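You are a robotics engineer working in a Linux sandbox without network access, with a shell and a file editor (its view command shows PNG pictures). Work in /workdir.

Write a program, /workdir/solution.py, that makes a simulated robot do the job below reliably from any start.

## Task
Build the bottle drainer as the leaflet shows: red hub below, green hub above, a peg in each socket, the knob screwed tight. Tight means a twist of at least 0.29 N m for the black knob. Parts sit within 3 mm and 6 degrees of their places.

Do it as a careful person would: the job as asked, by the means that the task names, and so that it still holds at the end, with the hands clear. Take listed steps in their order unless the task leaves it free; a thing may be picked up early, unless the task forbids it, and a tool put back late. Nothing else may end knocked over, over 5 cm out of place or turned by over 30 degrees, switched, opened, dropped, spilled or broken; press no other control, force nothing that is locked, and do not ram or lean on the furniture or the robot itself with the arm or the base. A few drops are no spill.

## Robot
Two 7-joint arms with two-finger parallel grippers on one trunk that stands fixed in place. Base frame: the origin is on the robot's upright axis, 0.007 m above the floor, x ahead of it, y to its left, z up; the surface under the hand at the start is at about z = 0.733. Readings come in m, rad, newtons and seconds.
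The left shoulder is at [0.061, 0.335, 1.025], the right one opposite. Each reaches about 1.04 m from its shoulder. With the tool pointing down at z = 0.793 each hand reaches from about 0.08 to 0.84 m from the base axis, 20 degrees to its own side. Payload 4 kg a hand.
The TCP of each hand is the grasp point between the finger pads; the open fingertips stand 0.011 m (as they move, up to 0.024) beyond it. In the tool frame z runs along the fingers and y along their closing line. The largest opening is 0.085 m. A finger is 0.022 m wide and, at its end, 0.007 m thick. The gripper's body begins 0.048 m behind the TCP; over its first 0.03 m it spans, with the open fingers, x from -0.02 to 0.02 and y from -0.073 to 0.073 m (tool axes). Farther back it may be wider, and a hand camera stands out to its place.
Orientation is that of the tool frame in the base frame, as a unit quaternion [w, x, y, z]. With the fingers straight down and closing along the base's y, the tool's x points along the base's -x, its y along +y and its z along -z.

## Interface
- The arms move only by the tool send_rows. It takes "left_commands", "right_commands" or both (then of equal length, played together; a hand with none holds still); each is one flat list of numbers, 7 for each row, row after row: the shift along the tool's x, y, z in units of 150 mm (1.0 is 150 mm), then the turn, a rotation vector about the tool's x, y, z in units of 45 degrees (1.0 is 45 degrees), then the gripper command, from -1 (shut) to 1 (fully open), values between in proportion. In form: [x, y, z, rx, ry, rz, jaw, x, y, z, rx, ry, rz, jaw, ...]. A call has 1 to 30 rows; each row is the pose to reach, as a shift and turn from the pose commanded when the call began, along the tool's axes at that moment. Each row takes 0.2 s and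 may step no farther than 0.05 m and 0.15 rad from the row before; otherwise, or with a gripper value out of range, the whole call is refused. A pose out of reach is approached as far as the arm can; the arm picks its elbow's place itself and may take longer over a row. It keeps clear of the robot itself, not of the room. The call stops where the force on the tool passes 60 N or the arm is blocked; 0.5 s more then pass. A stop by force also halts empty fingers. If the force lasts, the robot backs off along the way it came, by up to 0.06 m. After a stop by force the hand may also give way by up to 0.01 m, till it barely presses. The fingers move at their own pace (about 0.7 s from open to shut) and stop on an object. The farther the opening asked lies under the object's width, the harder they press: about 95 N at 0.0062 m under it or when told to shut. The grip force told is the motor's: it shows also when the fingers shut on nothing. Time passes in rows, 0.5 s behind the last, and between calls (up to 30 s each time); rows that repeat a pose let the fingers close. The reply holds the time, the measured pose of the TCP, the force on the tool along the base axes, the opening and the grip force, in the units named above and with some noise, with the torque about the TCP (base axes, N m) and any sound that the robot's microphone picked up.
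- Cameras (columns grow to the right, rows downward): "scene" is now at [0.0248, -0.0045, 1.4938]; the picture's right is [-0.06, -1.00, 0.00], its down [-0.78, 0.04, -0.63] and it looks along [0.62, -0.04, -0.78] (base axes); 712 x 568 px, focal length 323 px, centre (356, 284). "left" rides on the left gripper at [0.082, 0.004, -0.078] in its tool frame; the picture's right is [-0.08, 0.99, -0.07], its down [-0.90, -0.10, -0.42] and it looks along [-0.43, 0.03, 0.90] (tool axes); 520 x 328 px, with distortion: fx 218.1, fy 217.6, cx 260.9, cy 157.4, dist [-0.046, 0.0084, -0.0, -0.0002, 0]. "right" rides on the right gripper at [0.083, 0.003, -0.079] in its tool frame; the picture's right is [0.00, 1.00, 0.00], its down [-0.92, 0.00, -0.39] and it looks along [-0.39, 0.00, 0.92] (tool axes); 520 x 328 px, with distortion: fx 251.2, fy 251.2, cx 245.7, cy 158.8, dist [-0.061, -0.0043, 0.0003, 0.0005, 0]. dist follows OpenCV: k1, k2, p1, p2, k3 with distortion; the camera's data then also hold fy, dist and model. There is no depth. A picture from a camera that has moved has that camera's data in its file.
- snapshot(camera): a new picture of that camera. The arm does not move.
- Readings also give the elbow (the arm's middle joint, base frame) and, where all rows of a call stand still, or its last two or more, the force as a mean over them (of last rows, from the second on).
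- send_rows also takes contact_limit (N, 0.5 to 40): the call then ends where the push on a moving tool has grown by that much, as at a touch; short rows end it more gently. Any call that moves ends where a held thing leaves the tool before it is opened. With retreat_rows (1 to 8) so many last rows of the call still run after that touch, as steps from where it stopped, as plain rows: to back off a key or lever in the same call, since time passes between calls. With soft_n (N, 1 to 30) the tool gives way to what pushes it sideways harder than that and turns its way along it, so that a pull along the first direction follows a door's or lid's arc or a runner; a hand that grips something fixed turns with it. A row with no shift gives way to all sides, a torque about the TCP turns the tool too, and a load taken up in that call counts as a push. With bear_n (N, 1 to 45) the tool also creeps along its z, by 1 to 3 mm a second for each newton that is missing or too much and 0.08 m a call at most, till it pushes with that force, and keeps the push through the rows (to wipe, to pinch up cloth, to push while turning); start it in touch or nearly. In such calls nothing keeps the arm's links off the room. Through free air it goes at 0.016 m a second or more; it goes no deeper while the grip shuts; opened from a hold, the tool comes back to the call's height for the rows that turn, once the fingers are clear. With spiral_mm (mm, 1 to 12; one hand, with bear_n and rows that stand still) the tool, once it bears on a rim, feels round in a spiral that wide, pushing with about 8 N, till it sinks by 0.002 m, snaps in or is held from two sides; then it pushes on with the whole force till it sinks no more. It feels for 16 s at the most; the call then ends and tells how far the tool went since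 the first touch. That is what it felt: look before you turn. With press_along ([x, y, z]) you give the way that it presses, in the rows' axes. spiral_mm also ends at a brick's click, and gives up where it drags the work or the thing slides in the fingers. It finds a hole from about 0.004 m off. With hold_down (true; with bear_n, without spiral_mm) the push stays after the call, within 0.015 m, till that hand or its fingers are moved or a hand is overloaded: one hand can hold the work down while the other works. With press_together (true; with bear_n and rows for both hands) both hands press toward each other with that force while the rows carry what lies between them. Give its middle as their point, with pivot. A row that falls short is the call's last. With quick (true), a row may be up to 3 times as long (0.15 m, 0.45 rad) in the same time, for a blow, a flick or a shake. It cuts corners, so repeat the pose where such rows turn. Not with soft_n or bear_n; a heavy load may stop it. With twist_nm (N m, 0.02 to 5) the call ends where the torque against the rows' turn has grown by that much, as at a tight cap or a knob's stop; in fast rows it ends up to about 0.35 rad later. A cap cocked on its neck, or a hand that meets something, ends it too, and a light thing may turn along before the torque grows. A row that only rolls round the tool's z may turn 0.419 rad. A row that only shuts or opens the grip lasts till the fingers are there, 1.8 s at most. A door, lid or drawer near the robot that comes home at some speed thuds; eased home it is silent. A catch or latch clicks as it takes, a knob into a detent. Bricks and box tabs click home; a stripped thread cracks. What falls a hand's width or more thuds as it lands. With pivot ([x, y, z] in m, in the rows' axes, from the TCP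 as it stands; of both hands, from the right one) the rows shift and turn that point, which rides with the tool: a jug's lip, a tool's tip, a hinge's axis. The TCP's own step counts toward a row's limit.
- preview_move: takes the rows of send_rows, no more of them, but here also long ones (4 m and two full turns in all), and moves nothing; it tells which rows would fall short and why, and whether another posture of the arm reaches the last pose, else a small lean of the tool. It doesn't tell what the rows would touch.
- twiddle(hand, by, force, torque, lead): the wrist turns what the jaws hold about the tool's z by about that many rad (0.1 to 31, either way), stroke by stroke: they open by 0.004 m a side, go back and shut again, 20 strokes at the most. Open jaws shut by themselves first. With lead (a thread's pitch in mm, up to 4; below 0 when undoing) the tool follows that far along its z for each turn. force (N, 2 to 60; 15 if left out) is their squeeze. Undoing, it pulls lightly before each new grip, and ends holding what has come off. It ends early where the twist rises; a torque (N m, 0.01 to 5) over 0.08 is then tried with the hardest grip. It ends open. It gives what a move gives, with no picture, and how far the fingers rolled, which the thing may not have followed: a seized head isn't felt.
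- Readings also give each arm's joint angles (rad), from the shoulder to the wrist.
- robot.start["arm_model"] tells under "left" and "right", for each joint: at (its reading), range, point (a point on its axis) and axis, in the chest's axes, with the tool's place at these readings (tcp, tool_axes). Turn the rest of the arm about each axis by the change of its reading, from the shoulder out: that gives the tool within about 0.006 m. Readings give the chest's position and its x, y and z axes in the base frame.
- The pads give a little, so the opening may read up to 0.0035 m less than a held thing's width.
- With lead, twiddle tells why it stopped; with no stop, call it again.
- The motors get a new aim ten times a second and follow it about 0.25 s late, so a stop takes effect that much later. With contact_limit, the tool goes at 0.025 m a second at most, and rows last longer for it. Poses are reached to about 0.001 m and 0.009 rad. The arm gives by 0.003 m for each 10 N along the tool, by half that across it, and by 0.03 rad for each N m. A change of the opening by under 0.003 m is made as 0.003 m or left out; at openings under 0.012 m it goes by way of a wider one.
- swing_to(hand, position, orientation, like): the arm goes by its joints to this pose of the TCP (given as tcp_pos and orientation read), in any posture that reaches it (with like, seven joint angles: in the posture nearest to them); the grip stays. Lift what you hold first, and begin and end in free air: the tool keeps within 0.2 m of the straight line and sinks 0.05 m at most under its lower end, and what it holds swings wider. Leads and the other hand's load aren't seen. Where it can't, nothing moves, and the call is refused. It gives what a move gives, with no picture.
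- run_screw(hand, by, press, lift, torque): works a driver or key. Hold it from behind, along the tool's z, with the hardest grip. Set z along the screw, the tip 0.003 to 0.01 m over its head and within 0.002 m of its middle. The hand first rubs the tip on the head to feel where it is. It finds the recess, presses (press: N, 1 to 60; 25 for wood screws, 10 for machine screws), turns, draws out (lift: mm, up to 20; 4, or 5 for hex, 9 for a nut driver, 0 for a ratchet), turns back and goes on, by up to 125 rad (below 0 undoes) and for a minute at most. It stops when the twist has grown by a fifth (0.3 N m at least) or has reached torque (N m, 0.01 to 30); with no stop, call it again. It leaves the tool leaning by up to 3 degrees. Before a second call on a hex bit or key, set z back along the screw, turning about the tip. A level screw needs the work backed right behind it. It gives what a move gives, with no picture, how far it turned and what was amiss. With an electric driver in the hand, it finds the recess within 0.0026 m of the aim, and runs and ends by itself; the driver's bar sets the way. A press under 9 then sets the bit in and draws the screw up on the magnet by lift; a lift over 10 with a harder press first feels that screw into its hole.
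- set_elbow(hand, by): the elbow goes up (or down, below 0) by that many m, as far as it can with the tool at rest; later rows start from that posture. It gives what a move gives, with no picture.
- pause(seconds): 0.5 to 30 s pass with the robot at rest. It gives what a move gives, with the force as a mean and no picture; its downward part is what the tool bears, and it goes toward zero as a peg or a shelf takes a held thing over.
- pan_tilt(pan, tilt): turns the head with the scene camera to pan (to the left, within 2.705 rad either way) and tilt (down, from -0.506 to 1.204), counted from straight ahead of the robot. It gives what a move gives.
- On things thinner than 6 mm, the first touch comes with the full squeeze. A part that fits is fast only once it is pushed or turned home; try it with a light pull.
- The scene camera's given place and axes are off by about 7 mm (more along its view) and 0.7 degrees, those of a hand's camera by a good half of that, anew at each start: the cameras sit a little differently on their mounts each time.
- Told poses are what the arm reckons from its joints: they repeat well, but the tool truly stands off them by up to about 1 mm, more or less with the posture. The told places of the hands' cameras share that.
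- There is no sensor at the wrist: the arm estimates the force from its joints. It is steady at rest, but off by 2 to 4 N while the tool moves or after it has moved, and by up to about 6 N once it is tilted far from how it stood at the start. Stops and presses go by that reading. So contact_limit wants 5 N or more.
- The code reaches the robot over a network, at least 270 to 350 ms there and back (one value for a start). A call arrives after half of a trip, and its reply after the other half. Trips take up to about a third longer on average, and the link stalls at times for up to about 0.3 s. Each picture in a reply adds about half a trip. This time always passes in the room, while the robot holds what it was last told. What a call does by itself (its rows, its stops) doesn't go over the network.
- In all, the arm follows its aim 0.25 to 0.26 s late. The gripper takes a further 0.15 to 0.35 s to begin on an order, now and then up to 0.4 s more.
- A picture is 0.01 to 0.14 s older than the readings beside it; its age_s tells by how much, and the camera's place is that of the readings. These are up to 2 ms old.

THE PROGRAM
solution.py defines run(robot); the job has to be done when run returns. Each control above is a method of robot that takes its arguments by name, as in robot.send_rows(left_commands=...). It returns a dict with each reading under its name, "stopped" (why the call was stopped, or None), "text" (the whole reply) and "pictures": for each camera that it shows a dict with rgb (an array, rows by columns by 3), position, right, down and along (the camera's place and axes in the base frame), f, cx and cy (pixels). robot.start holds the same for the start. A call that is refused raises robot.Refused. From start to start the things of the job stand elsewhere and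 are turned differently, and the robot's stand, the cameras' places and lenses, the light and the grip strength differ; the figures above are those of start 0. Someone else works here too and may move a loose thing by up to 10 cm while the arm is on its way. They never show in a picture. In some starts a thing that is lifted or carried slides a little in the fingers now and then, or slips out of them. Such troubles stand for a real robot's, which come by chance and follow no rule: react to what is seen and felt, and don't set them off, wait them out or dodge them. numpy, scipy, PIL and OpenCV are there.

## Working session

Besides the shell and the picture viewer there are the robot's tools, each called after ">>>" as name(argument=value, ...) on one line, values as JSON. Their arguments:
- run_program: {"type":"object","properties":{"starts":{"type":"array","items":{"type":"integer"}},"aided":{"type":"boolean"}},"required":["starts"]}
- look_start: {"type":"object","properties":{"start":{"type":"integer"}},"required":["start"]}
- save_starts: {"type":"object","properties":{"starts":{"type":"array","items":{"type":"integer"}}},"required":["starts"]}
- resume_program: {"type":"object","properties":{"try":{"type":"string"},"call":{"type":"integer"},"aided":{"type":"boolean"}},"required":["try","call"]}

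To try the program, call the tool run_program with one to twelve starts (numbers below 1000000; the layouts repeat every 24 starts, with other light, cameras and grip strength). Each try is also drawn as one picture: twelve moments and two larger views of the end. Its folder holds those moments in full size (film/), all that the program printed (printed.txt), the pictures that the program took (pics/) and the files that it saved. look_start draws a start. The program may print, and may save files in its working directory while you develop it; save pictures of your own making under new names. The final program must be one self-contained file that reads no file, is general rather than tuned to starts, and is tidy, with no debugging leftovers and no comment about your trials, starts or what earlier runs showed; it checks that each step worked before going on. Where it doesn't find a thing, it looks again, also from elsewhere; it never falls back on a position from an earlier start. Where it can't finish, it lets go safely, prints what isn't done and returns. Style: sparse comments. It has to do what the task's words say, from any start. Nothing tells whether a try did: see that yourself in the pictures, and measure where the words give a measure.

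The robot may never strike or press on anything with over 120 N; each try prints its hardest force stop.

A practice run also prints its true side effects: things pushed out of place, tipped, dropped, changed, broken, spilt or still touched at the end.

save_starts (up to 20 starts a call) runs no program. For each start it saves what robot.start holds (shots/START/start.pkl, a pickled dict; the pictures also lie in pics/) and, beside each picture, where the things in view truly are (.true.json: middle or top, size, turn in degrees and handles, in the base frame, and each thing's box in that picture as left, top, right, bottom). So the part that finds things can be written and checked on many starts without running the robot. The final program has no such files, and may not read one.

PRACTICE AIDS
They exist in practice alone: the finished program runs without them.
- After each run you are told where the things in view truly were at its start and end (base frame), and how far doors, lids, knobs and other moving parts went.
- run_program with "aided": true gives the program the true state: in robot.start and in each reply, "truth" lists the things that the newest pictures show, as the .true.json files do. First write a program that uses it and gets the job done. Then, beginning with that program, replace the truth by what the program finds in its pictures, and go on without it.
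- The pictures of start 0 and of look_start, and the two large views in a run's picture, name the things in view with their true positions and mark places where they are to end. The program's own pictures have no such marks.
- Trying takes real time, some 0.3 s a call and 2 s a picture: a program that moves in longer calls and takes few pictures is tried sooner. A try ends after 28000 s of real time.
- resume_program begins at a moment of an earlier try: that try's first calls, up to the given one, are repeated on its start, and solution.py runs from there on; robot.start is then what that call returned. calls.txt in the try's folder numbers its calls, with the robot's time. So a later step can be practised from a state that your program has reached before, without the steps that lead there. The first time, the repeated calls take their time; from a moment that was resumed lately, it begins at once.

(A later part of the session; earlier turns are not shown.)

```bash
    """A carried part as spheres, with one more under its foot in case it slides."""
    rows = [(*thing.point(-0.008 * UP), PEG_RADIUS)]
''')
sub('''WIDE_OPEN, STAND_OFF = 0.085, 0.065
''','''WIDE_OPEN, STAND_OFF = 0.085, 0.065
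OPENINGS = {PEG: 0.03, KNOB: 0.065, RED_HUB: 0.072, GREEN_HUB: 0.072}
''')
between('def grips_for(','    def poses(self, grip, spin)','''def grips_for(thing):
    """The grips that suit a part; one that has fallen over may also be taken from the side."""
    top, fallen = thing.shape.height * thing.scale, thing.seat is None and thing.axis[2] < 0.95
    if thing.shape is PEG:
        rows = [(top - 0.02, 0, tilt, 0, ((tilt - 12) / 50) ** 2 + (not -35 < tilt < 55)) for tilt in range(-70, 71, 10)]
        for tilt, side, inset in product(range(40, 101, 10), (1, -1), (0.015, 0.04, 0.06)) if fallen else []:
            beyond = (0.7 * PEG_RADIUS - PAD_HALF[0] * abs(np.cos(rad(tilt)))) / np.sin(rad(tilt))
            cost = 1 + ((tilt - 50) / 25) ** 2 + (side < 0) + 10 * inset
            rows.append((top - inset, fingertip(2 * PEG_RADIUS) - beyond, side * tilt, 0, cost))
    elif thing.shape is KNOB:
        rows = [(top - 0.008, 0.011, tilt, 22.5, (tilt / 25) ** 2) for tilt in range(-50, 51, 10)]
        rows += [(top - 0.013, 0.019, tilt, 22.5, 1 + abs(tilt) / 60) for tilt in range(-180, 180, 15)
                 if fallen and abs(tilt) > 40]
    else:
        tilts = [-55, -48, -20, 0, 15, 30, 42, 48, 55] + [-85, -70, 65, 75, 85, 95] * fallen
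        rows = [(top - 0.018 - min(abs(tilt), 110 - abs(tilt)) / 25000, 0.006, tilt, np.degrees(BORES[thing.shape]) + turn,
                 ((tilt - 20) / 70) ** 2 + 0.5 * (tilt < 0) + 0.6 * (turn > 0))
                for tilt in tilts for turn in (0, 15, 30, 45)]
    return Grips.on_axis(rows)


class Station:
    """All ways to grip a part where it is, or is to be, in the seat given or loose."""

    def __init__(self, thing, seat, grips, room, shoulders, period):
        self.thing, self.seat = thing, seat
        self.travel = (HOVER + seat.depth) * seat.way_out if seat else (HOVER + 0.015) * UP
        spins = thing.R @ about(UP, np.arange(0, 6.28, period or rad(15)))
        self.P = thing.p + np.einsum("kij,gj->gki", spins, grips.p)
        self.R = spins @ grips.R[:, None]
        back, out = -STAND_OFF * self.R[..., 2], self.travel
        stops = np.array([self.P + d for d in (back, 0, out, back / 2, back / 4, out / 3, 2 * out / 3)])
        to_screw = thing.shape is KNOB and seat is not None and seat.host is not TABLE
        awkward = to_screw & (angle_between(self.R[..., 2], -UP) > rad(33))
        self.cost, self.spin = {}, {}
        for arm, shoulder in shoulders.items():
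            posture = Posture(shoulder, stops[:3], self.R)
            torn = (np.ptp(posture.spin, axis=0) > 2) | (np.ptp(posture.swing, axis=0) > 2)
            self.cost[arm] = penalty(posture.strain().max(1)).sum(0) + BLOCKED * (torn | awkward)
            self.spin[arm] = posture.spin[1] + posture.swing[1]
        useful = np.min(list(self.cost.values()), 0) < BLOCKED
        if useful.any():
            crowding = 2 * room.crowding(stops[:, useful], self.R[useful], hand_spheres(OPENINGS[thing.shape]))
            for cost in self.cost.values():
                cost[useful] += crowding

''')
sub('WIDE_OPEN, STAND_OFF = 0.085, 0.065','WIDE_OPEN, STAND_OFF, HOVER = 0.085, 0.065, 0.022')
between('def transfers(',None,'''def transfers(sources, goals, grips, rolls):
    """Cost, arm, grip, source, its spin, goal and its spin for all workable pairs, the cheapest first."""
    found = []
    for (arm, roll), source, goal in product(rolls.items(), sources, goals):
        fetch = source.cost[arm] + 0.05 * np.abs(source.spin[arm] - roll) + grips.cost[:, None]
        turning = 0.08 * np.abs(source.spin[arm][:, :, None] - goal.spin[arm][:, None])
        for grip, cost in enumerate(fetch[:, :, None] + goal.cost[arm][:, None] + turning):
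            taken, left = np.unravel_index(cost.argmin(), cost.shape)
            if cost.min() < BLOCKED:
                found.append((cost.min(), arm, grip, source, taken, goal, left))
    return sorted(found, key=first)


''')
# ---- arms
sub('''def thin(poses, count):''','''class Snag(Exception):
    """A step didn't work out."""


def thin(poses, count):''')
sub('''        self.readings = getattr(self.robot, control)(**arguments)
        return self.readings
''','''        try:
            self.readings = getattr(self.robot, control)(**arguments)
        except self.robot.Refused as refusal:
            raise Snag(f"the robot refused a move: {refusal}") from None
        return self.readings
''')
sub('''    @property
    def wrist(self):''','''    @property
    def has_dropped(self):
        return self.held is not None and self.reading("width") < 0.006

    @property
    def wrist(self):''')
sub('''            (p, frame), last = self.pose, part[-1]
''','''            if "left the tool" in str(reply["stopped"]):
                self.link.move("pause", seconds=1.0)
            (p, frame), last = self.pose, part[-1]
''')
sub('''            if reply["stopped"] or any("out of reach" in key for key in reply):
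                self.aim = p, frame
                return False
''','''            if self.has_dropped:
                self.aim = p, frame
                raise Snag(f"the {self.held.name} has slipped from the fingers")
            if reply["stopped"] or any("out of reach" in key for key in reply):
                self.aim = p, frame
                return False
''')
sub('''        try:
            self.link.move("swing_to", hand=self.hand, position=p.tolist(), orientation=[w, x, y, z], like=like)
        except self.link.robot.Refused:
            return
        self.aim = self.pose
''','''        with suppress(Snag):
            self.link.move("swing_to", hand=self.hand, position=p.tolist(), orientation=[w, x, y, z], like=like)
            self.aim = self.pose
''')
sub('''    def stand(self, count=1, **options):
        return self.follow(*(np.array([part] * count) for part in self.aim), **options)

''','''    def back_off(self):
        self.straight(self.aim[0] - STAND_OFF * self.aim[1][:, 2], step=0.015)

''')
sub('''            self.stand()
''','''            self.straight(self.aim[0])
''')
sub('from functools import','from contextlib import suppress\nfrom functools import')
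EOF
python e5.py && cat > ../src/70_bench.py <<'EOF'
# ---------------------------------------------------------------- keeping track of the table

class Bench:
    """The robot, what it knows of the things before it, and how it moves and looks among them."""

    def __init__(self, robot):
        self.link = Link(robot)
        self.arms = [Arm(self.link, hand) for hand in HANDS]
        self.shoulders = {arm: arm.shoulder for arm in self.arms}
        self.rng = np.random.default_rng(0)
        self.table, self.base = 0.74, None
        self.things, self.lost, self.places = [], [], []
        self.clutter = [Box([0.8, 0, self.table], [0.55, 1.0, 0.15])]

    def other(self, arm):
        return self.arms[arm is self.arms[0]]

    def family(self, thing):
        return [thing] + [part for child in self.things if child.seat and child.seat.host is thing
                          for part in self.family(child)]

    def vacant(self, shape):
        taken = {thing.seat for thing in self.things}
        return [seat for thing in self.things for seat in thing.seats if seat.takes is shape and seat not in taken]

    def solids(self, *excluded):
        things = self.things + [arm.load for arm in self.arms if arm.held not in (None, *excluded)]
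        return [solid for thing in things if thing not in excluded for solid in thing.solids]

    def keep_out(self, thing):
        """The space that a thing may take up if someone has moved it."""
        tops = np.array([part.top for part in self.family(thing)]) - thing.p
        return Cylinder(thing.p, thing.p + max(*tops[:, 2], 0.02) * UP, 0.11 + norm(tops[:, :2], axis=1).max())

    def room(self, *excluded, mover=None):
        groups = [thing.bulk for thing in self.things if thing not in excluded]
        groups += [[self.keep_out(thing)] for thing in self.lost]
        if mover:
            other = self.other(mover)
            groups.append(arm_solids(self.link.readings, other.hand) + (other.load.bulk if other.held else []))
        return Room(self.table, groups, self.clutter)

    def shift(self, thing, found):
        """Gives the thing a new pose and takes along all that sits on it."""
        for part in reversed(self.family(thing)):
            part.take_pose(part.seen_from(thing.p, thing.R).placed(found.p, found.R))

    def miss(self, thing):
        """Notes that a thing has to be looked for; gives the snag to raise."""
        thing.seat, thing.fitted = None, False
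        self.lost.append(thing)
        return Snag(f"the {thing.name} isn't where it should be")

    def route(self, arm, goal):
        return Route(self.room(mover=arm), arm.spheres, arm.shoulder, arm.wrist, arm.aim, goal, self.rng)

    def travel(self, arm, goal, onward=()):
        """Goes to the goal if there is a clear way to it and the arm can go on from there."""
        route = self.route(arm, goal)
        P, R = route.poses(0.04, 0.14)
        return route.clear and arm.can_follow([*zip(P, R)], onward) and arm.follow(P, R)

    def park(self, arm):
        for _ in range(4):
            if norm(arm.pose[0] - arm.home[0]) < 0.02 or self.travel(arm, arm.home):
                break
            route = self.route(arm, arm.home)
            if route.clear:
                arm.follow(*route.poses(0.03, 0.1))
            else:
                arm.back_off()
        if min(arm.reading("joint angles")[[1, 5]]) < 0:
            arm.swing(*arm.home)

    def park_both(self):
        for arm in self.arms:
            self.park(arm)

    def look_at(self, point, distance, unlike=(), through=(), arm=None):
        """A picture from the given hand, or else from the empty hand that suits best."""
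        viewers = [arm] if arm else [viewer for viewer in self.arms if not viewer.held]
        options = []
        for viewer in viewers:
            solids = self.solids(*through) + arm_solids(self.link.readings, self.other(viewer).hand)
            options += viewpoints(viewer, self.room(mover=arm), solids, point, distance, unlike)
        for _, viewer, pose in sorted(options, key=first):
            if not arm:
                self.park(self.other(viewer))
            if self.travel(viewer, pose):
                return self.link.look(viewer.hand)
        raise Snag("no hand gets to a place to look from")

    def find_base(self):
        self.park_both()
        pan, tilt = self.link.readings["head pan, tilt"]
        for turn in (0, 0.35, -0.35):
            if turn:
                self.link.move("pan_tilt", pan=pan + turn, tilt=tilt)
            scene = self.link.look("scene")
            for p, _ in spots(scene, "red", self.table + 0.02, 0.09, 0.135, [], 3):
                guess = Thing("base", BASE, p - 0.02 * UP, np.eye(3), 0.97)
                base = settle(guess, [scene], [], 0.02, 0, STANDING * [1, 1, 10, 1, 1, 1])
                if agreement(base, [scene], [])[0] > 0.45:
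                    return scene, base
        raise Snag("the base isn't to be seen")

    def measure_base(self):
        """Finds the base and calibrates all cameras on it. Gives it with the pictures, the scene camera's first."""
        start = self.link.robot.start
        for name, camera in self.link.cameras.items():
            camera.fix = np.zeros(6)
            if name in HANDS:
                seat_camera(View(camera, start["pictures"][name], start))
        scene, early = self.find_base()
        self.things, self.lost, views = [early, find_leaflet(early, [scene], early.solids)], [early], []
        for arm in self.arms:
            own, beside = [], early.p + [0, 0.09 * np.sign(arm.shoulder[1]), 0.06]
            for point, distance in [(beside, 0.35)] * 3 + [(early.p + 0.13 * UP, 0.26)]:
                own.append(self.look_at(point, distance, own, [early], arm))
            views += own
            self.park(arm)
        scene, rough = self.find_base()
        if norm(scene.project(rough.point(TRAY_RIM * UP)) - scene.project(early.point(TRAY_RIM * UP))) > 1.2:
            raise Snag("the base was moved while the robot looked at it")

        guesses = [Thing("base", BASE, [*rough.p[:2], self.table + rise], np.eye(3), scale)
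                   for rise in np.linspace(-0.018, 0.018, 7) for scale in (0.92, 0.97, 1.02)]
        base = best_shift(guesses, views, [], disc(0.045, 0.004), 3)[1]
        calibrate(views, [base], (6, 5, 4, 3))
        base = post_yaw(base, views, [])
        sights = [unit(thing.point(TRAY_RIM * UP) - scene.eye) for thing in (rough, base)]
        scene.camera.fix[3:] += turn_onto(*sights) @ scene.R
        calibrate([scene, *views], [base], (3, 2, 1.5))
        if min(agreement(base, [view], [])[0] for view in views) < LIKELY:
            raise Snag("the pictures of the base don't agree")
        return base, [scene, *views]

    def survey(self):
        base, views = self.measure_base()
        leaflet = find_leaflet(base, views[:1], base.solids)
        self.things, self.lost, found, missing = [base, leaflet], [], {base: base}, []
        for name, shape in [("block", BLOCK), ("block", BLOCK), ("red hub", RED_HUB), ("green hub", GREEN_HUB),
                            ("knob", KNOB)]:
            parts = with_pegs(Thing(name, shape, base.p, np.eye(3), base.scale))
            score, whole = search(group(parts), views, base.p[2], self.solids())
            if score > LIKELY:
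                self.things += parts
                self.shift(parts[0], whole)
                found[parts[0]] = whole
            else:
                self.lost.append(parts[0])
                missing += parts
        calibrate(views, list(found.values()), (3, 2, 1.5, 1.5))
        for thing, whole in found.items():
            self.shift(thing, whole)
            for part in self.family(thing):
                part.scale = base.scale
        leaflet.take_pose(refine(leaflet, views, self.solids(leaflet), STANDING, reaches=(5, 3, 2)))
        self.base, self.table, self.places = base, base.p[2], [thing.p for thing in found]
        self.clutter = clutter(views[0], self.table, [solid for thing in self.things for solid in thing.bulk])
        self.things += missing

    def rating(self, thing, views):
        """Agreement and visible share of a thing with all that sits on it."""
        parts = self.family(thing)
        return agreement(group(parts), views, self.solids(*parts))

    def track(self, thing, views):
        """Fits all that a thing stands with to new pictures; false if they show that it is gone."""
        parts = self.family(thing.root)
        whole, solids = group(parts), self.solids(*parts)
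        if agreement(whole, views, solids)[1] < 0.15:
            return True
        fit = refine(whole, views, solids, SETTLED, pivot=whole.middle)
        if agreement(fit, views, solids)[0] < SURE:
            fit = better(fit, settle(whole, views, solids, 0.02, rad(10)), views, solids, 0.1)
        if agreement(fit, views, solids)[0] < 0.5:
            return False
        self.shift(parts[0], fit)
        for hub in parts[1:]:
            if hub.shape in BORES and self.rating(hub, views)[1] > 0.25:
                self.take_up_play(hub, views)
        return self.rating(parts[0], views)[0] > LIKELY

    def take_up_play(self, hub, views):
        parts = self.family(hub)
        whole, solids, sigma = group(parts), self.solids(*parts), [0.0002, 0.0002, 0, 0, 0, 0.02]
        turned = best_pose(whole, views, solids, STILL, np.outer(spread(0.1, 0.012), UP), whole.p, 1.5)
        fits = [refine(guess, views, solids, sigma) for guess in (whole, turned)]
        self.shift(hub, better(*fits, views, solids, 0.05))

    def glance(self):
        """Checks in the scene camera whether someone has moved a thing."""
        scene = self.link.look("scene")
        for thing in self.things:
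            if thing.seat or thing.shape in (LEAFLET, PEG) or thing.axis[2] < 0.95:
                continue
            parts = self.family(thing)
            whole, solids = group(parts), self.solids(*parts)
            score, seen = agreement(refine(whole, [scene], solids, SETTLED), [scene], solids)
            if score < 0.45 and seen > 0.6:
                new_score, found = search(whole, [scene], self.table, solids)
                if new_score > max(LIKELY, score + 0.2) and norm(found.p - thing.p) > 0.015:
                    raise self.miss(thing)

    def find(self, thing, views):
        """The pose of a missing thing that the pictures confirm best: in a seat, standing or fallen."""
        parts = self.family(thing)
        whole, solids = group(parts), self.solids(*parts)
        seated = [in_seat(seat.holding(thing), seat, views, solids) for seat in self.vacant(thing.shape)]
        best = surest(seated, views, solids)
        if best[0] < SURE and thing.shape is not PEG:
            best = max(best, search(whole, views, self.table, solids), key=first)
        if best[0] < SURE and whole.shape in OPENINGS and len(views) > 1:
            known = self.solids(thing, *[block for block in self.things if block.shape is BLOCK])
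            fits = [fit_freely(guess, views, solids) for guess in tumbled(thing, views, self.table, known, self.rng)]
            score, fallen = surest(fits, views, solids)
            best = max(best, (score - 0.05, fallen), key=first)
        return best

    def locate(self, thing):
        """Looks for a thing from ever more places, beginning where it was last."""
        parts = self.family(thing)
        self.park_both()
        scene, views = self.link.look("scene"), []
        places = [thing.p] * 3 + [self.base.p] * 2
        places += [np.array([x, y, self.table]) for x in (0.72, 0.45) for y in (0, -0.3, 0.3) for _ in range(2)]
        for place in places:
            score, found = self.find(thing, [*views[:3], scene])
            if score > 0.5:
                self.shift(thing, found)
                for count in range(2):
                    views.insert(0, self.look_at(found.middle, 0.29, views[:count], parts))
                score, found = self.find(thing, [*views[:2], scene])
                if score > 0.58:
                    self.shift(thing, found)
                    thing.seat = next((seat for seat in self.vacant(thing.shape) if seat.contains(thing)), None)
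                    thing.fitted = thing.shape is not KNOB and self.is_home(thing)
                    return self.lost.remove(thing)
            with suppress(Snag):
                views.insert(0, self.look_at(place, 0.4, views[:2], parts))
        raise Snag(f"the {thing.name} isn't to be found")

    def is_home(self, thing):
        return thing.seat is not None and thing.root is self.base and thing.seat.height(thing) < 0.003


def with_pegs(thing):
    """The thing, and the pegs that a block comes with."""
    parts = [thing]
    for seat in thing.seats if thing.shape is BLOCK else []:
        parts.append(seat.holding(Thing("peg", PEG, thing.p, thing.R, thing.scale)))
        parts[-1].seat = seat
    return parts


EOF
rm ../src/70_job.py; cat > ../src/80_job.py <<'EOF'
# ---------------------------------------------------------------- the job

REGRIP, TIGHT = 0.06, 0.48


class Job(Bench):
    def source(self, thing, pose, grips):
        return Station(pose, thing.seat, grips, self.room(thing), self.shoulders, thing.shape.period)

    def goal(self, thing, seat, grips):
        room = self.room(thing) if thing.root is self.base or thing.seat is None else self.room()
        return Station(seat.holding(thing), seat, grips, room, self.shoulders, seat.period)

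    def table_rests(self, thing):
        """Free places on the table, between where things have stood, at which to put a part down."""
        places = np.array([(a + b) / 2 for a, b in combinations_with_replacement(self.places, 2)])
        gaps = self.room(thing).gaps(places, np.eye(3), np.array([[0, 0, 0.03, 0.055]]))[1:].min(0)
        order = np.argsort(norm(places[:, :2] - [0.5, 0], axis=1) - 3 * gaps)
        free = [places[i] for i in order if gaps[i] > 0.005][:3]
        rests = [Seat(TABLE, thing.shape, p, np.eye(3)) for p in free]
        if thing.shape is KNOB:
            on_flat = about(UP, rad(np.arange(0, 360, 45))) @ about(Y, np.pi / 2) @ about(UP, KNOB.period / 2)
            rise = KNOB_RADIUS * np.cos(KNOB.period / 2) * thing.scale * UP
            rests += [Seat(TABLE, KNOB, p + rise - 0.02 * R[:, 2], R, 0, KNOB.period) for p in free for R in on_flat]
        return rests

    def rests(self, thing):
        holes = [seat for seat in self.vacant(thing.shape) if seat.host.shape is BLOCK]
        return holes if thing.shape is PEG else self.table_rests(thing)

    def pick(self, things, seats):
        """Takes one of the parts in a grip that suits a seat, the hardest to serve first.

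        If no grip does, it takes it in one that suits a rest from which another grip will.
        Gives the arm and the seat or rest, or None.
        """
        part, grips = things[0], grips_for(things[0])
        sources = {self.source(thing, thing, grips): thing for thing in things}
        if part.shape is PEG and part.seat is None:
            sources[self.source(part, part.flipped(), grips)] = part
        rolls = {arm: sum(arm.wrist) for arm in self.arms}
        goals, rests = [self.goal(part, seat, grips) for seat in seats], None
        for layer in range(3):
            choices = [transfers(sources, [goal], grips, rolls) for goal in goals]
            hardest = max(choices, key=lambda options: options[0][0] if options else 0, default=[])
            options = hardest[:12] * (layer == 0 and len(things) > 1) + sorted(sum(choices, []), key=first)[:25]
            for _, arm, grip, source, taken, goal, left in options:
                if self.approach(arm, sources[source], source, source.poses(grip, taken), goal.poses(grip, left)):
                    sources[source].take_pose(source.thing)
                    self.grasp(arm, sources[source], source.poses(grip, taken)[1], source.travel)
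                    return arm, goal.seat
            rests = rests or [self.goal(part, seat, grips) for seat in self.rests(part)]
            goals = [rest for rest in rests if rest not in goals and transfers([rest], goals, grips, rolls)]
        return None

    def approach(self, arm, thing, source, taking, leaving):
        """Goes to stand off from the part, provided that the whole way on to its seat is open."""
        (before, at, lifted), (_, home, above) = taking, leaving
        self.park(self.other(arm))
        arm.set_jaws(OPENINGS[thing.shape])
        posture = Posture(arm.shoulder, *lifted)
        spheres = np.vstack([arm.spheres, thing_spheres(source.thing.seen_from(*at))])
        carry = Route(self.room(thing), spheres, arm.shoulder, (posture.swing, posture.spin), lifted, above, self.rng)
        return carry.clear and self.travel(arm, before, [at, lifted, *thin([*zip(*carry.poses(0.04, 0.14))], 12), home])

    def grasp(self, arm, thing, grip, lift):
        expected, in_hand = thing.middle, thing.seen_from(*grip)
        views = [self.link.look(arm.hand)]
        if not self.track(thing, views):
            raise self.miss(thing.root)
        if norm(thing.middle - expected) > 0.006:
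            raise Snag(f"the {thing.name} has shifted")
        R = thing.R @ in_hand.R.T
        p = thing.p - R @ in_hand.p
        arm.straight(p - (STAND_OFF - 0.01) * R[:, 2], R, exact=True)
        arm.straight(p, R, 0.01, exact=True, contact_limit=8)
        if norm(arm.pose[0] - p) > 0.004 or not self.track(thing, views + [self.link.look(arm.hand)]):
            arm.back_off()
            raise self.miss(thing.root)
        self.things.remove(thing)
        thing.take_pose(squeezed(thing.seen_from(*arm.pose)))
        arm.held, thing.seat = thing, None
        arm.set_jaws(0.0)
        arm.straight(arm.aim[0] + lift, step=0.012)
        if self.has_slid(arm, self.link.look(arm.hand)):
            self.measure_hold(arm, unit(lift))

    def has_slid(self, arm, view):
        """Refits the part in the fingers; tells whether the hand's own camera suggests that it has slid."""
        solids, (p, R) = self.solids(arm.held), view.tool
        fit = refine(arm.held.placed(p, R), [view], solids, GRIPPED, R, p)
        arm.held.take_pose(fit.seen_from(p, R))
        score, seen = agreement(fit, [view], solids)
        if fit.shape is KNOB or seen < 0.2 or fit.shape is not PEG and score > 0.65:
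            return False
        other = fit_in_grip(fit, view.tool, [view], solids, 0 if fit.shape is PEG else 0.03)
        return score < 0.45 or agreement(other, [view], solids)[0] > score + 0.05 and norm(other.p - fit.p) > 0.002

    def measure_hold(self, arm, way_out):
        """Holds the part out for the other hand's camera, to see from two sides how it now sits in the fingers."""
        arm.straight(arm.aim[0] + 0.03 * way_out, step=0.012)
        stage = np.array([0.42, 0.2 * np.sign(arm.shoulder[1]), self.table + 0.27])
        self.bring(arm, [Seat(TABLE, arm.held.shape, stage, np.eye(3))])
        views, solids = [self.link.look(arm.hand)], self.solids(arm.held)
        for _ in range(3):
            views.append(self.look_at(arm.load.middle, 0.24, views, [arm.held], self.other(arm)))
            fit = fit_in_grip(arm.load, views[0].tool, views, solids, 0.03)
            if surest([fit], views[1:], solids)[0] > 0.6:
                arm.held.take_pose(fit.seen_from(*views[0].tool))
                break
        self.park(self.other(arm))

    def bring(self, arm, seats):
        """Brings the held part over the first of the seats that its grip allows, and gives that seat."""
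        self.park(self.other(arm))
        for seat in seats:
            station = self.goal(arm.held, seat, Grips.holding(arm.held))
            cost = station.cost[arm][0] + 0.08 * np.abs(station.spin[arm][0] - sum(arm.wrist))
            for spin in np.argsort(cost):
                _, home, above = station.poses(0, spin)
                if cost[spin] < BLOCKED and self.travel(arm, above, [home]):
                    return seat
        raise Snag(f"the {arm.held.name} can't be brought to its place in this grip")

    def line_up(self, arm, seat, height, aside=0.0):
        """The tool pose that has the held part in line with the seat, that high over its end.

        aside tries it a little off, in the way that the hand's camera judges worst.
        """
        goal, load = seat.holding(arm.held), arm.load
        turn = rot(turn_onto(load.axis, goal.axis))
        if seat.period:
            twist = wrap(rotvec(goal.R @ (turn @ load.R).T) @ goal.axis, seat.period)
            turn, aside = about(goal.axis, twist + aside / SOCKET_RING) @ turn, 0.0
        R = turn @ arm.pose[1]
        return goal.p + height * seat.way_out + aside * np.cross(R[:, 1], seat.way_out) - R @ arm.held.p, R

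    def sight(self, arm, seat):
        """Refits the held part and the seat's host in one picture; false if the part seems to have slid."""
        view = self.link.look(arm.hand)
        if self.has_slid(arm, view):
            return False
        if seat.host is not TABLE and not self.track(seat.host, [view]):
            raise self.miss(seat.host.root)
        return True

    def insert(self, arm, seat):
        for trial, aside in enumerate((0, 0, 0.003, -0.003, 0.006, -0.006)):
            if trial == 1 or not self.sight(arm, seat):
                self.measure_hold(arm, seat.way_out)
                self.bring(arm, [seat])
                self.sight(arm, seat)
            if seat is self.base.seats[2]:
                self.feel_stud(arm, seat)
            for clearance in (HOVER - 0.005, 0.008):
                pose = self.line_up(arm, seat, seat.depth + clearance, aside)
                arm.straight(*pose, 0.01, exact=True, contact_limit=12)
            if self.push_home(arm, seat, aside):
                return
            arm.straight(*self.line_up(arm, seat, max(seat.depth, seat.height(arm.load)) + HOVER, aside), 0.015, exact=True)
        raise Snag(f"the {arm.held.name} doesn't go in")

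    def feel_stud(self, arm, seat):
        """Touches the stud's end with the knob's rim, to feel how low the knob hangs in the fingers."""
        p, R = self.line_up(arm, seat, seat.depth)
        p = p + 0.009 * R[:, 1]
        arm.straight(p + (HOVER - 0.005) * UP, R, 0.01, exact=True)
        if not arm.straight(p - 0.007 * UP, R, 0.01, exact=True, contact_limit=8):
            arm.held.p += (seat.depth - seat.height(arm.load)) * arm.held.axis
        arm.straight(arm.aim[0] + 0.012 * UP)

    def push_home(self, arm, seat, aside):
        """Lowers the part along the seat till it bears on something; tells whether that is the seat's end."""
        height, slack = seat.height(arm.load), 0.03 if seat.host is TABLE else min(seat.depth / 2, 0.008)
        for _ in range(8):
            before, aim = height, min(height, 0) - 0.005
            touched = not arm.straight(*self.line_up(arm, seat, aim, aside), 0.01, exact=True, contact_limit=8)
            height = seat.height(arm.load)
            if height < -0.012:
                break
            if height > before - 0.001 or height < 0.0015 and (touched or height > aim + 0.002):
                return height < slack
        return False

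    def release(self, arm, seat):
        thing = arm.held
        thing.take_pose(arm.load if seat is self.base.seats[2] else seat.resting(arm.load))
        arm.held, thing.seat = None, None if seat.host is TABLE else seat
        self.things.append(thing)
        arm.set_jaws(OPENINGS[thing.shape])
        arm.back_off()

    def confirm(self, thing, views):
        """Makes sure that a part sits home in its seat, looking from other places if need be."""
        self.track(thing, views)
        for _ in range(3):
            solids = self.solids(thing)
            thing.take_pose(in_seat(thing, thing.seat, views, solids))
            score, seen = agreement(thing, views, solids)
            if score > LIKELY and seen > 0.5 and self.rating(thing.seat.host, views)[1] > 0.4 and self.is_home(thing):
                thing.fitted = True
                return
            views = views + [self.look_at(thing.middle, 0.24, views, [thing, thing.seat.host])]
        raise self.miss(thing)

    def place(self, arm, seats):
        thing, seat = arm.held, self.bring(arm, seats)
        self.insert(arm, seat)
        if seat is self.base.seats[2]:
            self.screw(arm, seat)
        else:
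            self.release(arm, seat)
            if thing.root is self.base:
                self.confirm(thing, [self.link.look(arm.hand)])

    def free_turn(self, arm, pose, centre, way):
        """How far the hand can go round the knob, clockwise (1) or back (-1)."""
        angles = rad(np.arange(0, 235, 5))
        P, R = circling(pose, centre, way * angles)
        posture = Posture(arm.shoulder, P, R)
        posture.unwind(*arm.wrist)
        strain, gaps = posture.strain(), self.room().gaps(P, R, hand_spheres(REGRIP))
        free = np.all(strain < np.maximum(strain[:, :1] + 0.01, 0.9), 0)
        free &= np.all(gaps > np.minimum(gaps[:, :1] - 0.001, 0.004), 0)
        return angles[np.cumprod(free).sum() - 1]

    def twist(self, arm, centre, step, press):
        """One stroke, bearing down so that the base stays put. Gives the turn made and whether the twist ended it."""
        before = arm.pose[1]
        angle = min(self.free_turn(arm, arm.aim, centre, 1), 27 * step)
        angles = np.append([0, 0], np.linspace(0, angle, int(np.ceil(angle / step - 0.01)) + 1))
        down = unit(-UP @ before * [0.5, 0.5, 1])  # the arm gives half as much across the tool as along it
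        if arm.follow(*circling(arm.aim, centre, angles), bear_n=press, twist_nm=TIGHT, press_along=down.tolist()):
            return angle, False
        made = (0.3 - rotvec(arm.pose[1] @ before.T)[2]) % (2 * np.pi) - 0.3
        return made, "torque" in str(self.link.readings["stopped"])

    def regrip(self, arm, seat, height):
        """Lets go of the knob, turns back by a whole number of its flats and takes it again."""
        p, R = self.line_up(arm, seat, height)
        centre, raised = seat.holding(arm.held).p, (p + 0.008 * UP, R)
        arm.set_jaws(REGRIP)
        arm.straight(*raised)
        arm.aim = arm.pose
        back = (self.free_turn(arm, (p, R), centre, -1) + 0.01) // KNOB.period * KNOB.period
        arm.follow(*circling(raised, centre, np.linspace(0, -back, int(back / 0.14) + 2)))
        for _ in range(2):
            arm.straight(*circling((p, R), centre, -back), exact=True)
        arm.set_jaws(0.0)

    def screw(self, arm, seat):
        """Screws the knob down till it withstands the twist in a fresh grip, and lets go of it."""
        knob, turned, press = arm.held, 0.0, 32
        travel = (STUD_TOP - KNOB_ENTRY - POST_TOP) * knob.scale
        try:
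            for _ in range(60):
                made, stiff = self.twist(arm, seat.holding(knob).p, *((0.06, press) if turned > 25 else (0.14, 12)))
                turned += made
                if seat.height(arm.load) < -travel - 0.005:
                    press = max(0.75 * press, 12)
                elif stiff and made < 0.3 and turned > 20:
                    knob.fitted = True
                if knob.fitted or turned > 65:
                    break
                self.regrip(arm, seat, -min(THREAD_PITCH * turned / (2 * np.pi), travel))
        finally:
            if not arm.has_dropped:
                self.release(arm, seat)
                self.screwed = True

    def study_post(self):
        view = self.look_at(self.base.point(0.16 * UP), 0.17, through=[self.base])
        solids = self.solids(self.base)
        self.base.take_pose(better(self.base, post_yaw(self.base, [view], solids), [view], solids, 0.1))
        if not self.track(self.base, [view]):
            raise self.miss(self.base)
        self.base.take_pose(refine(self.base, [view], self.solids(self.base), [0, 0, 0, 0, 0, 0.05]))

    def inspect(self):
        """Looks over all the pegs once more."""
        views = []
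        for _ in range(3):
            views.append(self.look_at(self.base.middle, 0.32, views, self.family(self.base)))
        if not self.track(self.base, views):
            raise self.miss(self.base)
        for peg in [thing for thing in self.things if thing.shape is PEG]:
            self.confirm(peg, views)

    def open_seats(self):
        """The seats that the leaflet's next step has to fill."""
        fitted = {thing.seat: thing for thing in self.things if thing.fitted}
        for seat in self.base.seats:
            if seat not in fitted:
                return [] if seat.takes is KNOB and self.screwed else [seat]
            if sockets := [socket for socket in fitted[seat].seats if socket not in fitted]:
                return sockets
        return []

    def install(self, seats):
        loose = [thing for thing in self.things if thing.shape is seats[0].takes and not thing.fitted]
        stock = [thing for thing in loose if thing.root.shape is BLOCK]
        self.glance()
        if seats[0].takes in BORES:
            self.study_post()
        for things in [[stray] for stray in loose if stray not in stock] + [stock] * bool(stock):
            if picked := self.pick(things, seats):
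                return self.place(picked[0], picked[1:])
        raise Snag(f"no way found to bring the {loose[0].name} to its place")

    def note_drops(self):
        for arm in self.arms:
            if arm.has_dropped:
                thing = arm.held
                thing.take_pose(thing.at([*arm.load.middle[:2], self.table], np.eye(3)))
                arm.held = None
                self.things.append(thing)
                self.miss(thing)

    def advance(self):
        """Does what is needed next; true once nothing is left to do."""
        self.note_drops()
        holder = next((arm for arm in self.arms if arm.held), None)
        if self.base is None:
            self.survey()
        elif self.lost:
            self.locate(self.lost[0])
        elif holder:
            self.place(holder, self.rests(holder.held) + self.open_seats())
        elif seats := self.open_seats():
            self.install(seats)
        else:
            self.inspect()
            return True
        return False

    def build(self):
        self.screwed, snags = False, []
        for _ in range(70):
            try:
                if self.advance():
                    return
                snags = []
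            except Snag as snag:
                snags.append(str(snag))
                if snags.count(str(snag)) == 4:
                    return print(f"Giving up: {snag}.")

    def finish(self):
        """Puts down what is still held, takes the hands away and tells what isn't done."""
        for arm in self.arms:
            with suppress(Snag):
                if arm.held and not arm.has_dropped:
                    self.place(arm, self.table_rests(arm.held))
        self.note_drops()
        with suppress(Snag):
            self.park_both()
        undone = ["red hub", "green hub", "knob"] + ["peg"] * 12
        for thing in self.things:
            if thing.fitted:
                undone.remove(thing.name)
        print(f"Not in place: {', '.join(undone)}." if undone else "The drainer is built and the knob is tight.")


def circling(pose, centre, angles):
    """The pose turned clockwise about the vertical through centre by each of the angles."""
    turns = about(UP, -angles)
    return centre + turns @ (pose[0] - centre), turns @ pose[1]


def squeezed(held):
    """Where the closing pads put a part, in the tool frame."""
    pinch = held.p - (held.p @ held.axis) * held.axis
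    held.nudge(-pinch[1] * Y, turn_onto(held.axis, unit(held.axis * [1, 0, 1])), pinch)
    return held


def run(robot):
    job = Job(robot)
    try:
        job.build()
    finally:
        job.finish()
EOF
python - <<'EOF'
from ed import *
between("_hook(Job, 'adjust'","_hook(Job, 'grasp'",'''_hook(Job, 'confirm', lambda r, b, s, t, v: note('CONFIRM', _ag(t, v, s.solids(t)), 'h %.1f' % (1e3 * t.seat.height(t)), '|', _err(t)))
_hook(Job, 'has_slid', lambda r, b, s, arm, v: note('HOLD', 'SLID' if r else '', 'phi %.0f' % np.degrees(np.arctan2(-arm.held.axis[0], -arm.held.axis[2])), _ag(arm.load, [v], s.solids(arm.held)), _d(arm.held, b), '|', _err(arm.load)), lambda s, arm, v: arm.held.at(arm.held.p))
_hook(Job, 'measure_hold', lambda r, b, s, arm, v: note('MEASURED', _d(arm.held, b), '|', _err(arm.load)), lambda s, arm, v: arm.held.at(arm.held.p))
_hook(Job, 'feel_stud', lambda r, b, s, arm, v: note('STUD', _d(arm.held, b)), lambda s, arm, v: arm.held.at(arm.held.p))
_hook(Job, 'push_home', lambda r, b, s, arm, seat, aside: note('INSERTED' if r else 'BALKED', arm.held.name, seat.host.name, aside, 'h %.1f' % (1e3 * seat.height(arm.load))))
_hook(Job, 'twist', lambda r, b, s, arm, *a: note('TURNED %.2f %s h %.1f' % (*r, 1e3 * s.base.seats[2].height(arm.load))))
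_hook(Bench, 'find', lambda r, b, s, t, v: note('FIND', t.name, len(v), '%.2f' % r[0], r[1] and _err(r[1])))
_hook(Bench, 'locate', lambda r, b, s, t: note('LOCATED', t.seat and t.seat.host.name, t.fitted, _err(t)))
''')
sub("if x['name'] != 'white peg':","if x['name'] not in ('white peg', 'peg block'):")
sub("        print('calls',","""        print(' | '.join(l[:60] for l in _OUT if l.startswith(('SNAG', 'BALKED', 'MEASURED', 'MOVED', 'DROP')))[:900])
        print('calls',""")
EOF
cd .. && ./build.sh dbg && python -c "import solution" && python -m pyflakes dev/sol.py 2>/dev/null; awk 'length>120' dev/sol.py | wc -l
```

```text
4Traceback (most recent call last):
  File "/workdir/dev/e5.py", line 144, in <module>
    between('def search(','def clutter(','''def search(model, views, table, solids):
    ~~~~~~~^^^^^^^^^^^^^^^^^^^^^^^^^^^^^^^^^^^^^^^^^^^^^^^^^^^^^^^^^^^^^^^^^^^^^^^^^
        """The sighting that all the pictures together confirm best, with its score."""
        ^^^^^^^^^^^^^^^^^^^^^^^^^^^^^^^^^^^^^^^^^^^^^^^^^^^^^^^^^^^^^^^^^^^^^^^^^^^^^^^
    ...<80 lines>...
    
    
    ''')
    ^^^^
  File "/workdir/dev/ed.py", line 8, in between
    f,s=find(a); i=s.index(a); j=s.index(b,i+1) if b else len(s); open(f,'w').write(s[:i]+new+s[j:])
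        ~~~~^^^
  File "/workdir/dev/ed.py", line 4, in find
    assert len(fs)==1,(a,fs); s=open(fs[0]).read(); assert s.count(a)==1,(a,s.count(a)); return fs[0],s
           ^^^^^^^^^^
AssertionError: ('def search(', ['/workdir/src/40_search.py', '/workdir/dev/debug.py'])
Traceback (most recent call last):
  File "<string>", line 1, in <module>
    import solution
  File "/workdir/solution.py", line 1221, in <module>
    class Job(Bench):
              ^^^^^
NameError: name 'Bench' is not defined
```

```bash
cd /workdir && ls src; d=$(ls -td /tmp/bash_jobs.$UID/* | head -3); for x in $d; do ls -la $x; done
```

```text
10_geometry.py
20_parts.py
30_vision.py
40_search.py
50_planning.py
60_arms.py
80_job.py
total 20
drwx------ 2 agent agent 4096 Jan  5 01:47 .
drwx------ 3 agent agent 4096 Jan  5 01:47 ..
-rw-r--r-- 1 agent agent    5 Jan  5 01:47 pid
-rw-r--r-- 1 agent agent    0 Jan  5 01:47 stderr
-rw-r--r-- 1 agent agent   89 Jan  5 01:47 stdout
-rw-r--r-- 1 agent agent  311 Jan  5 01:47 waiter
```

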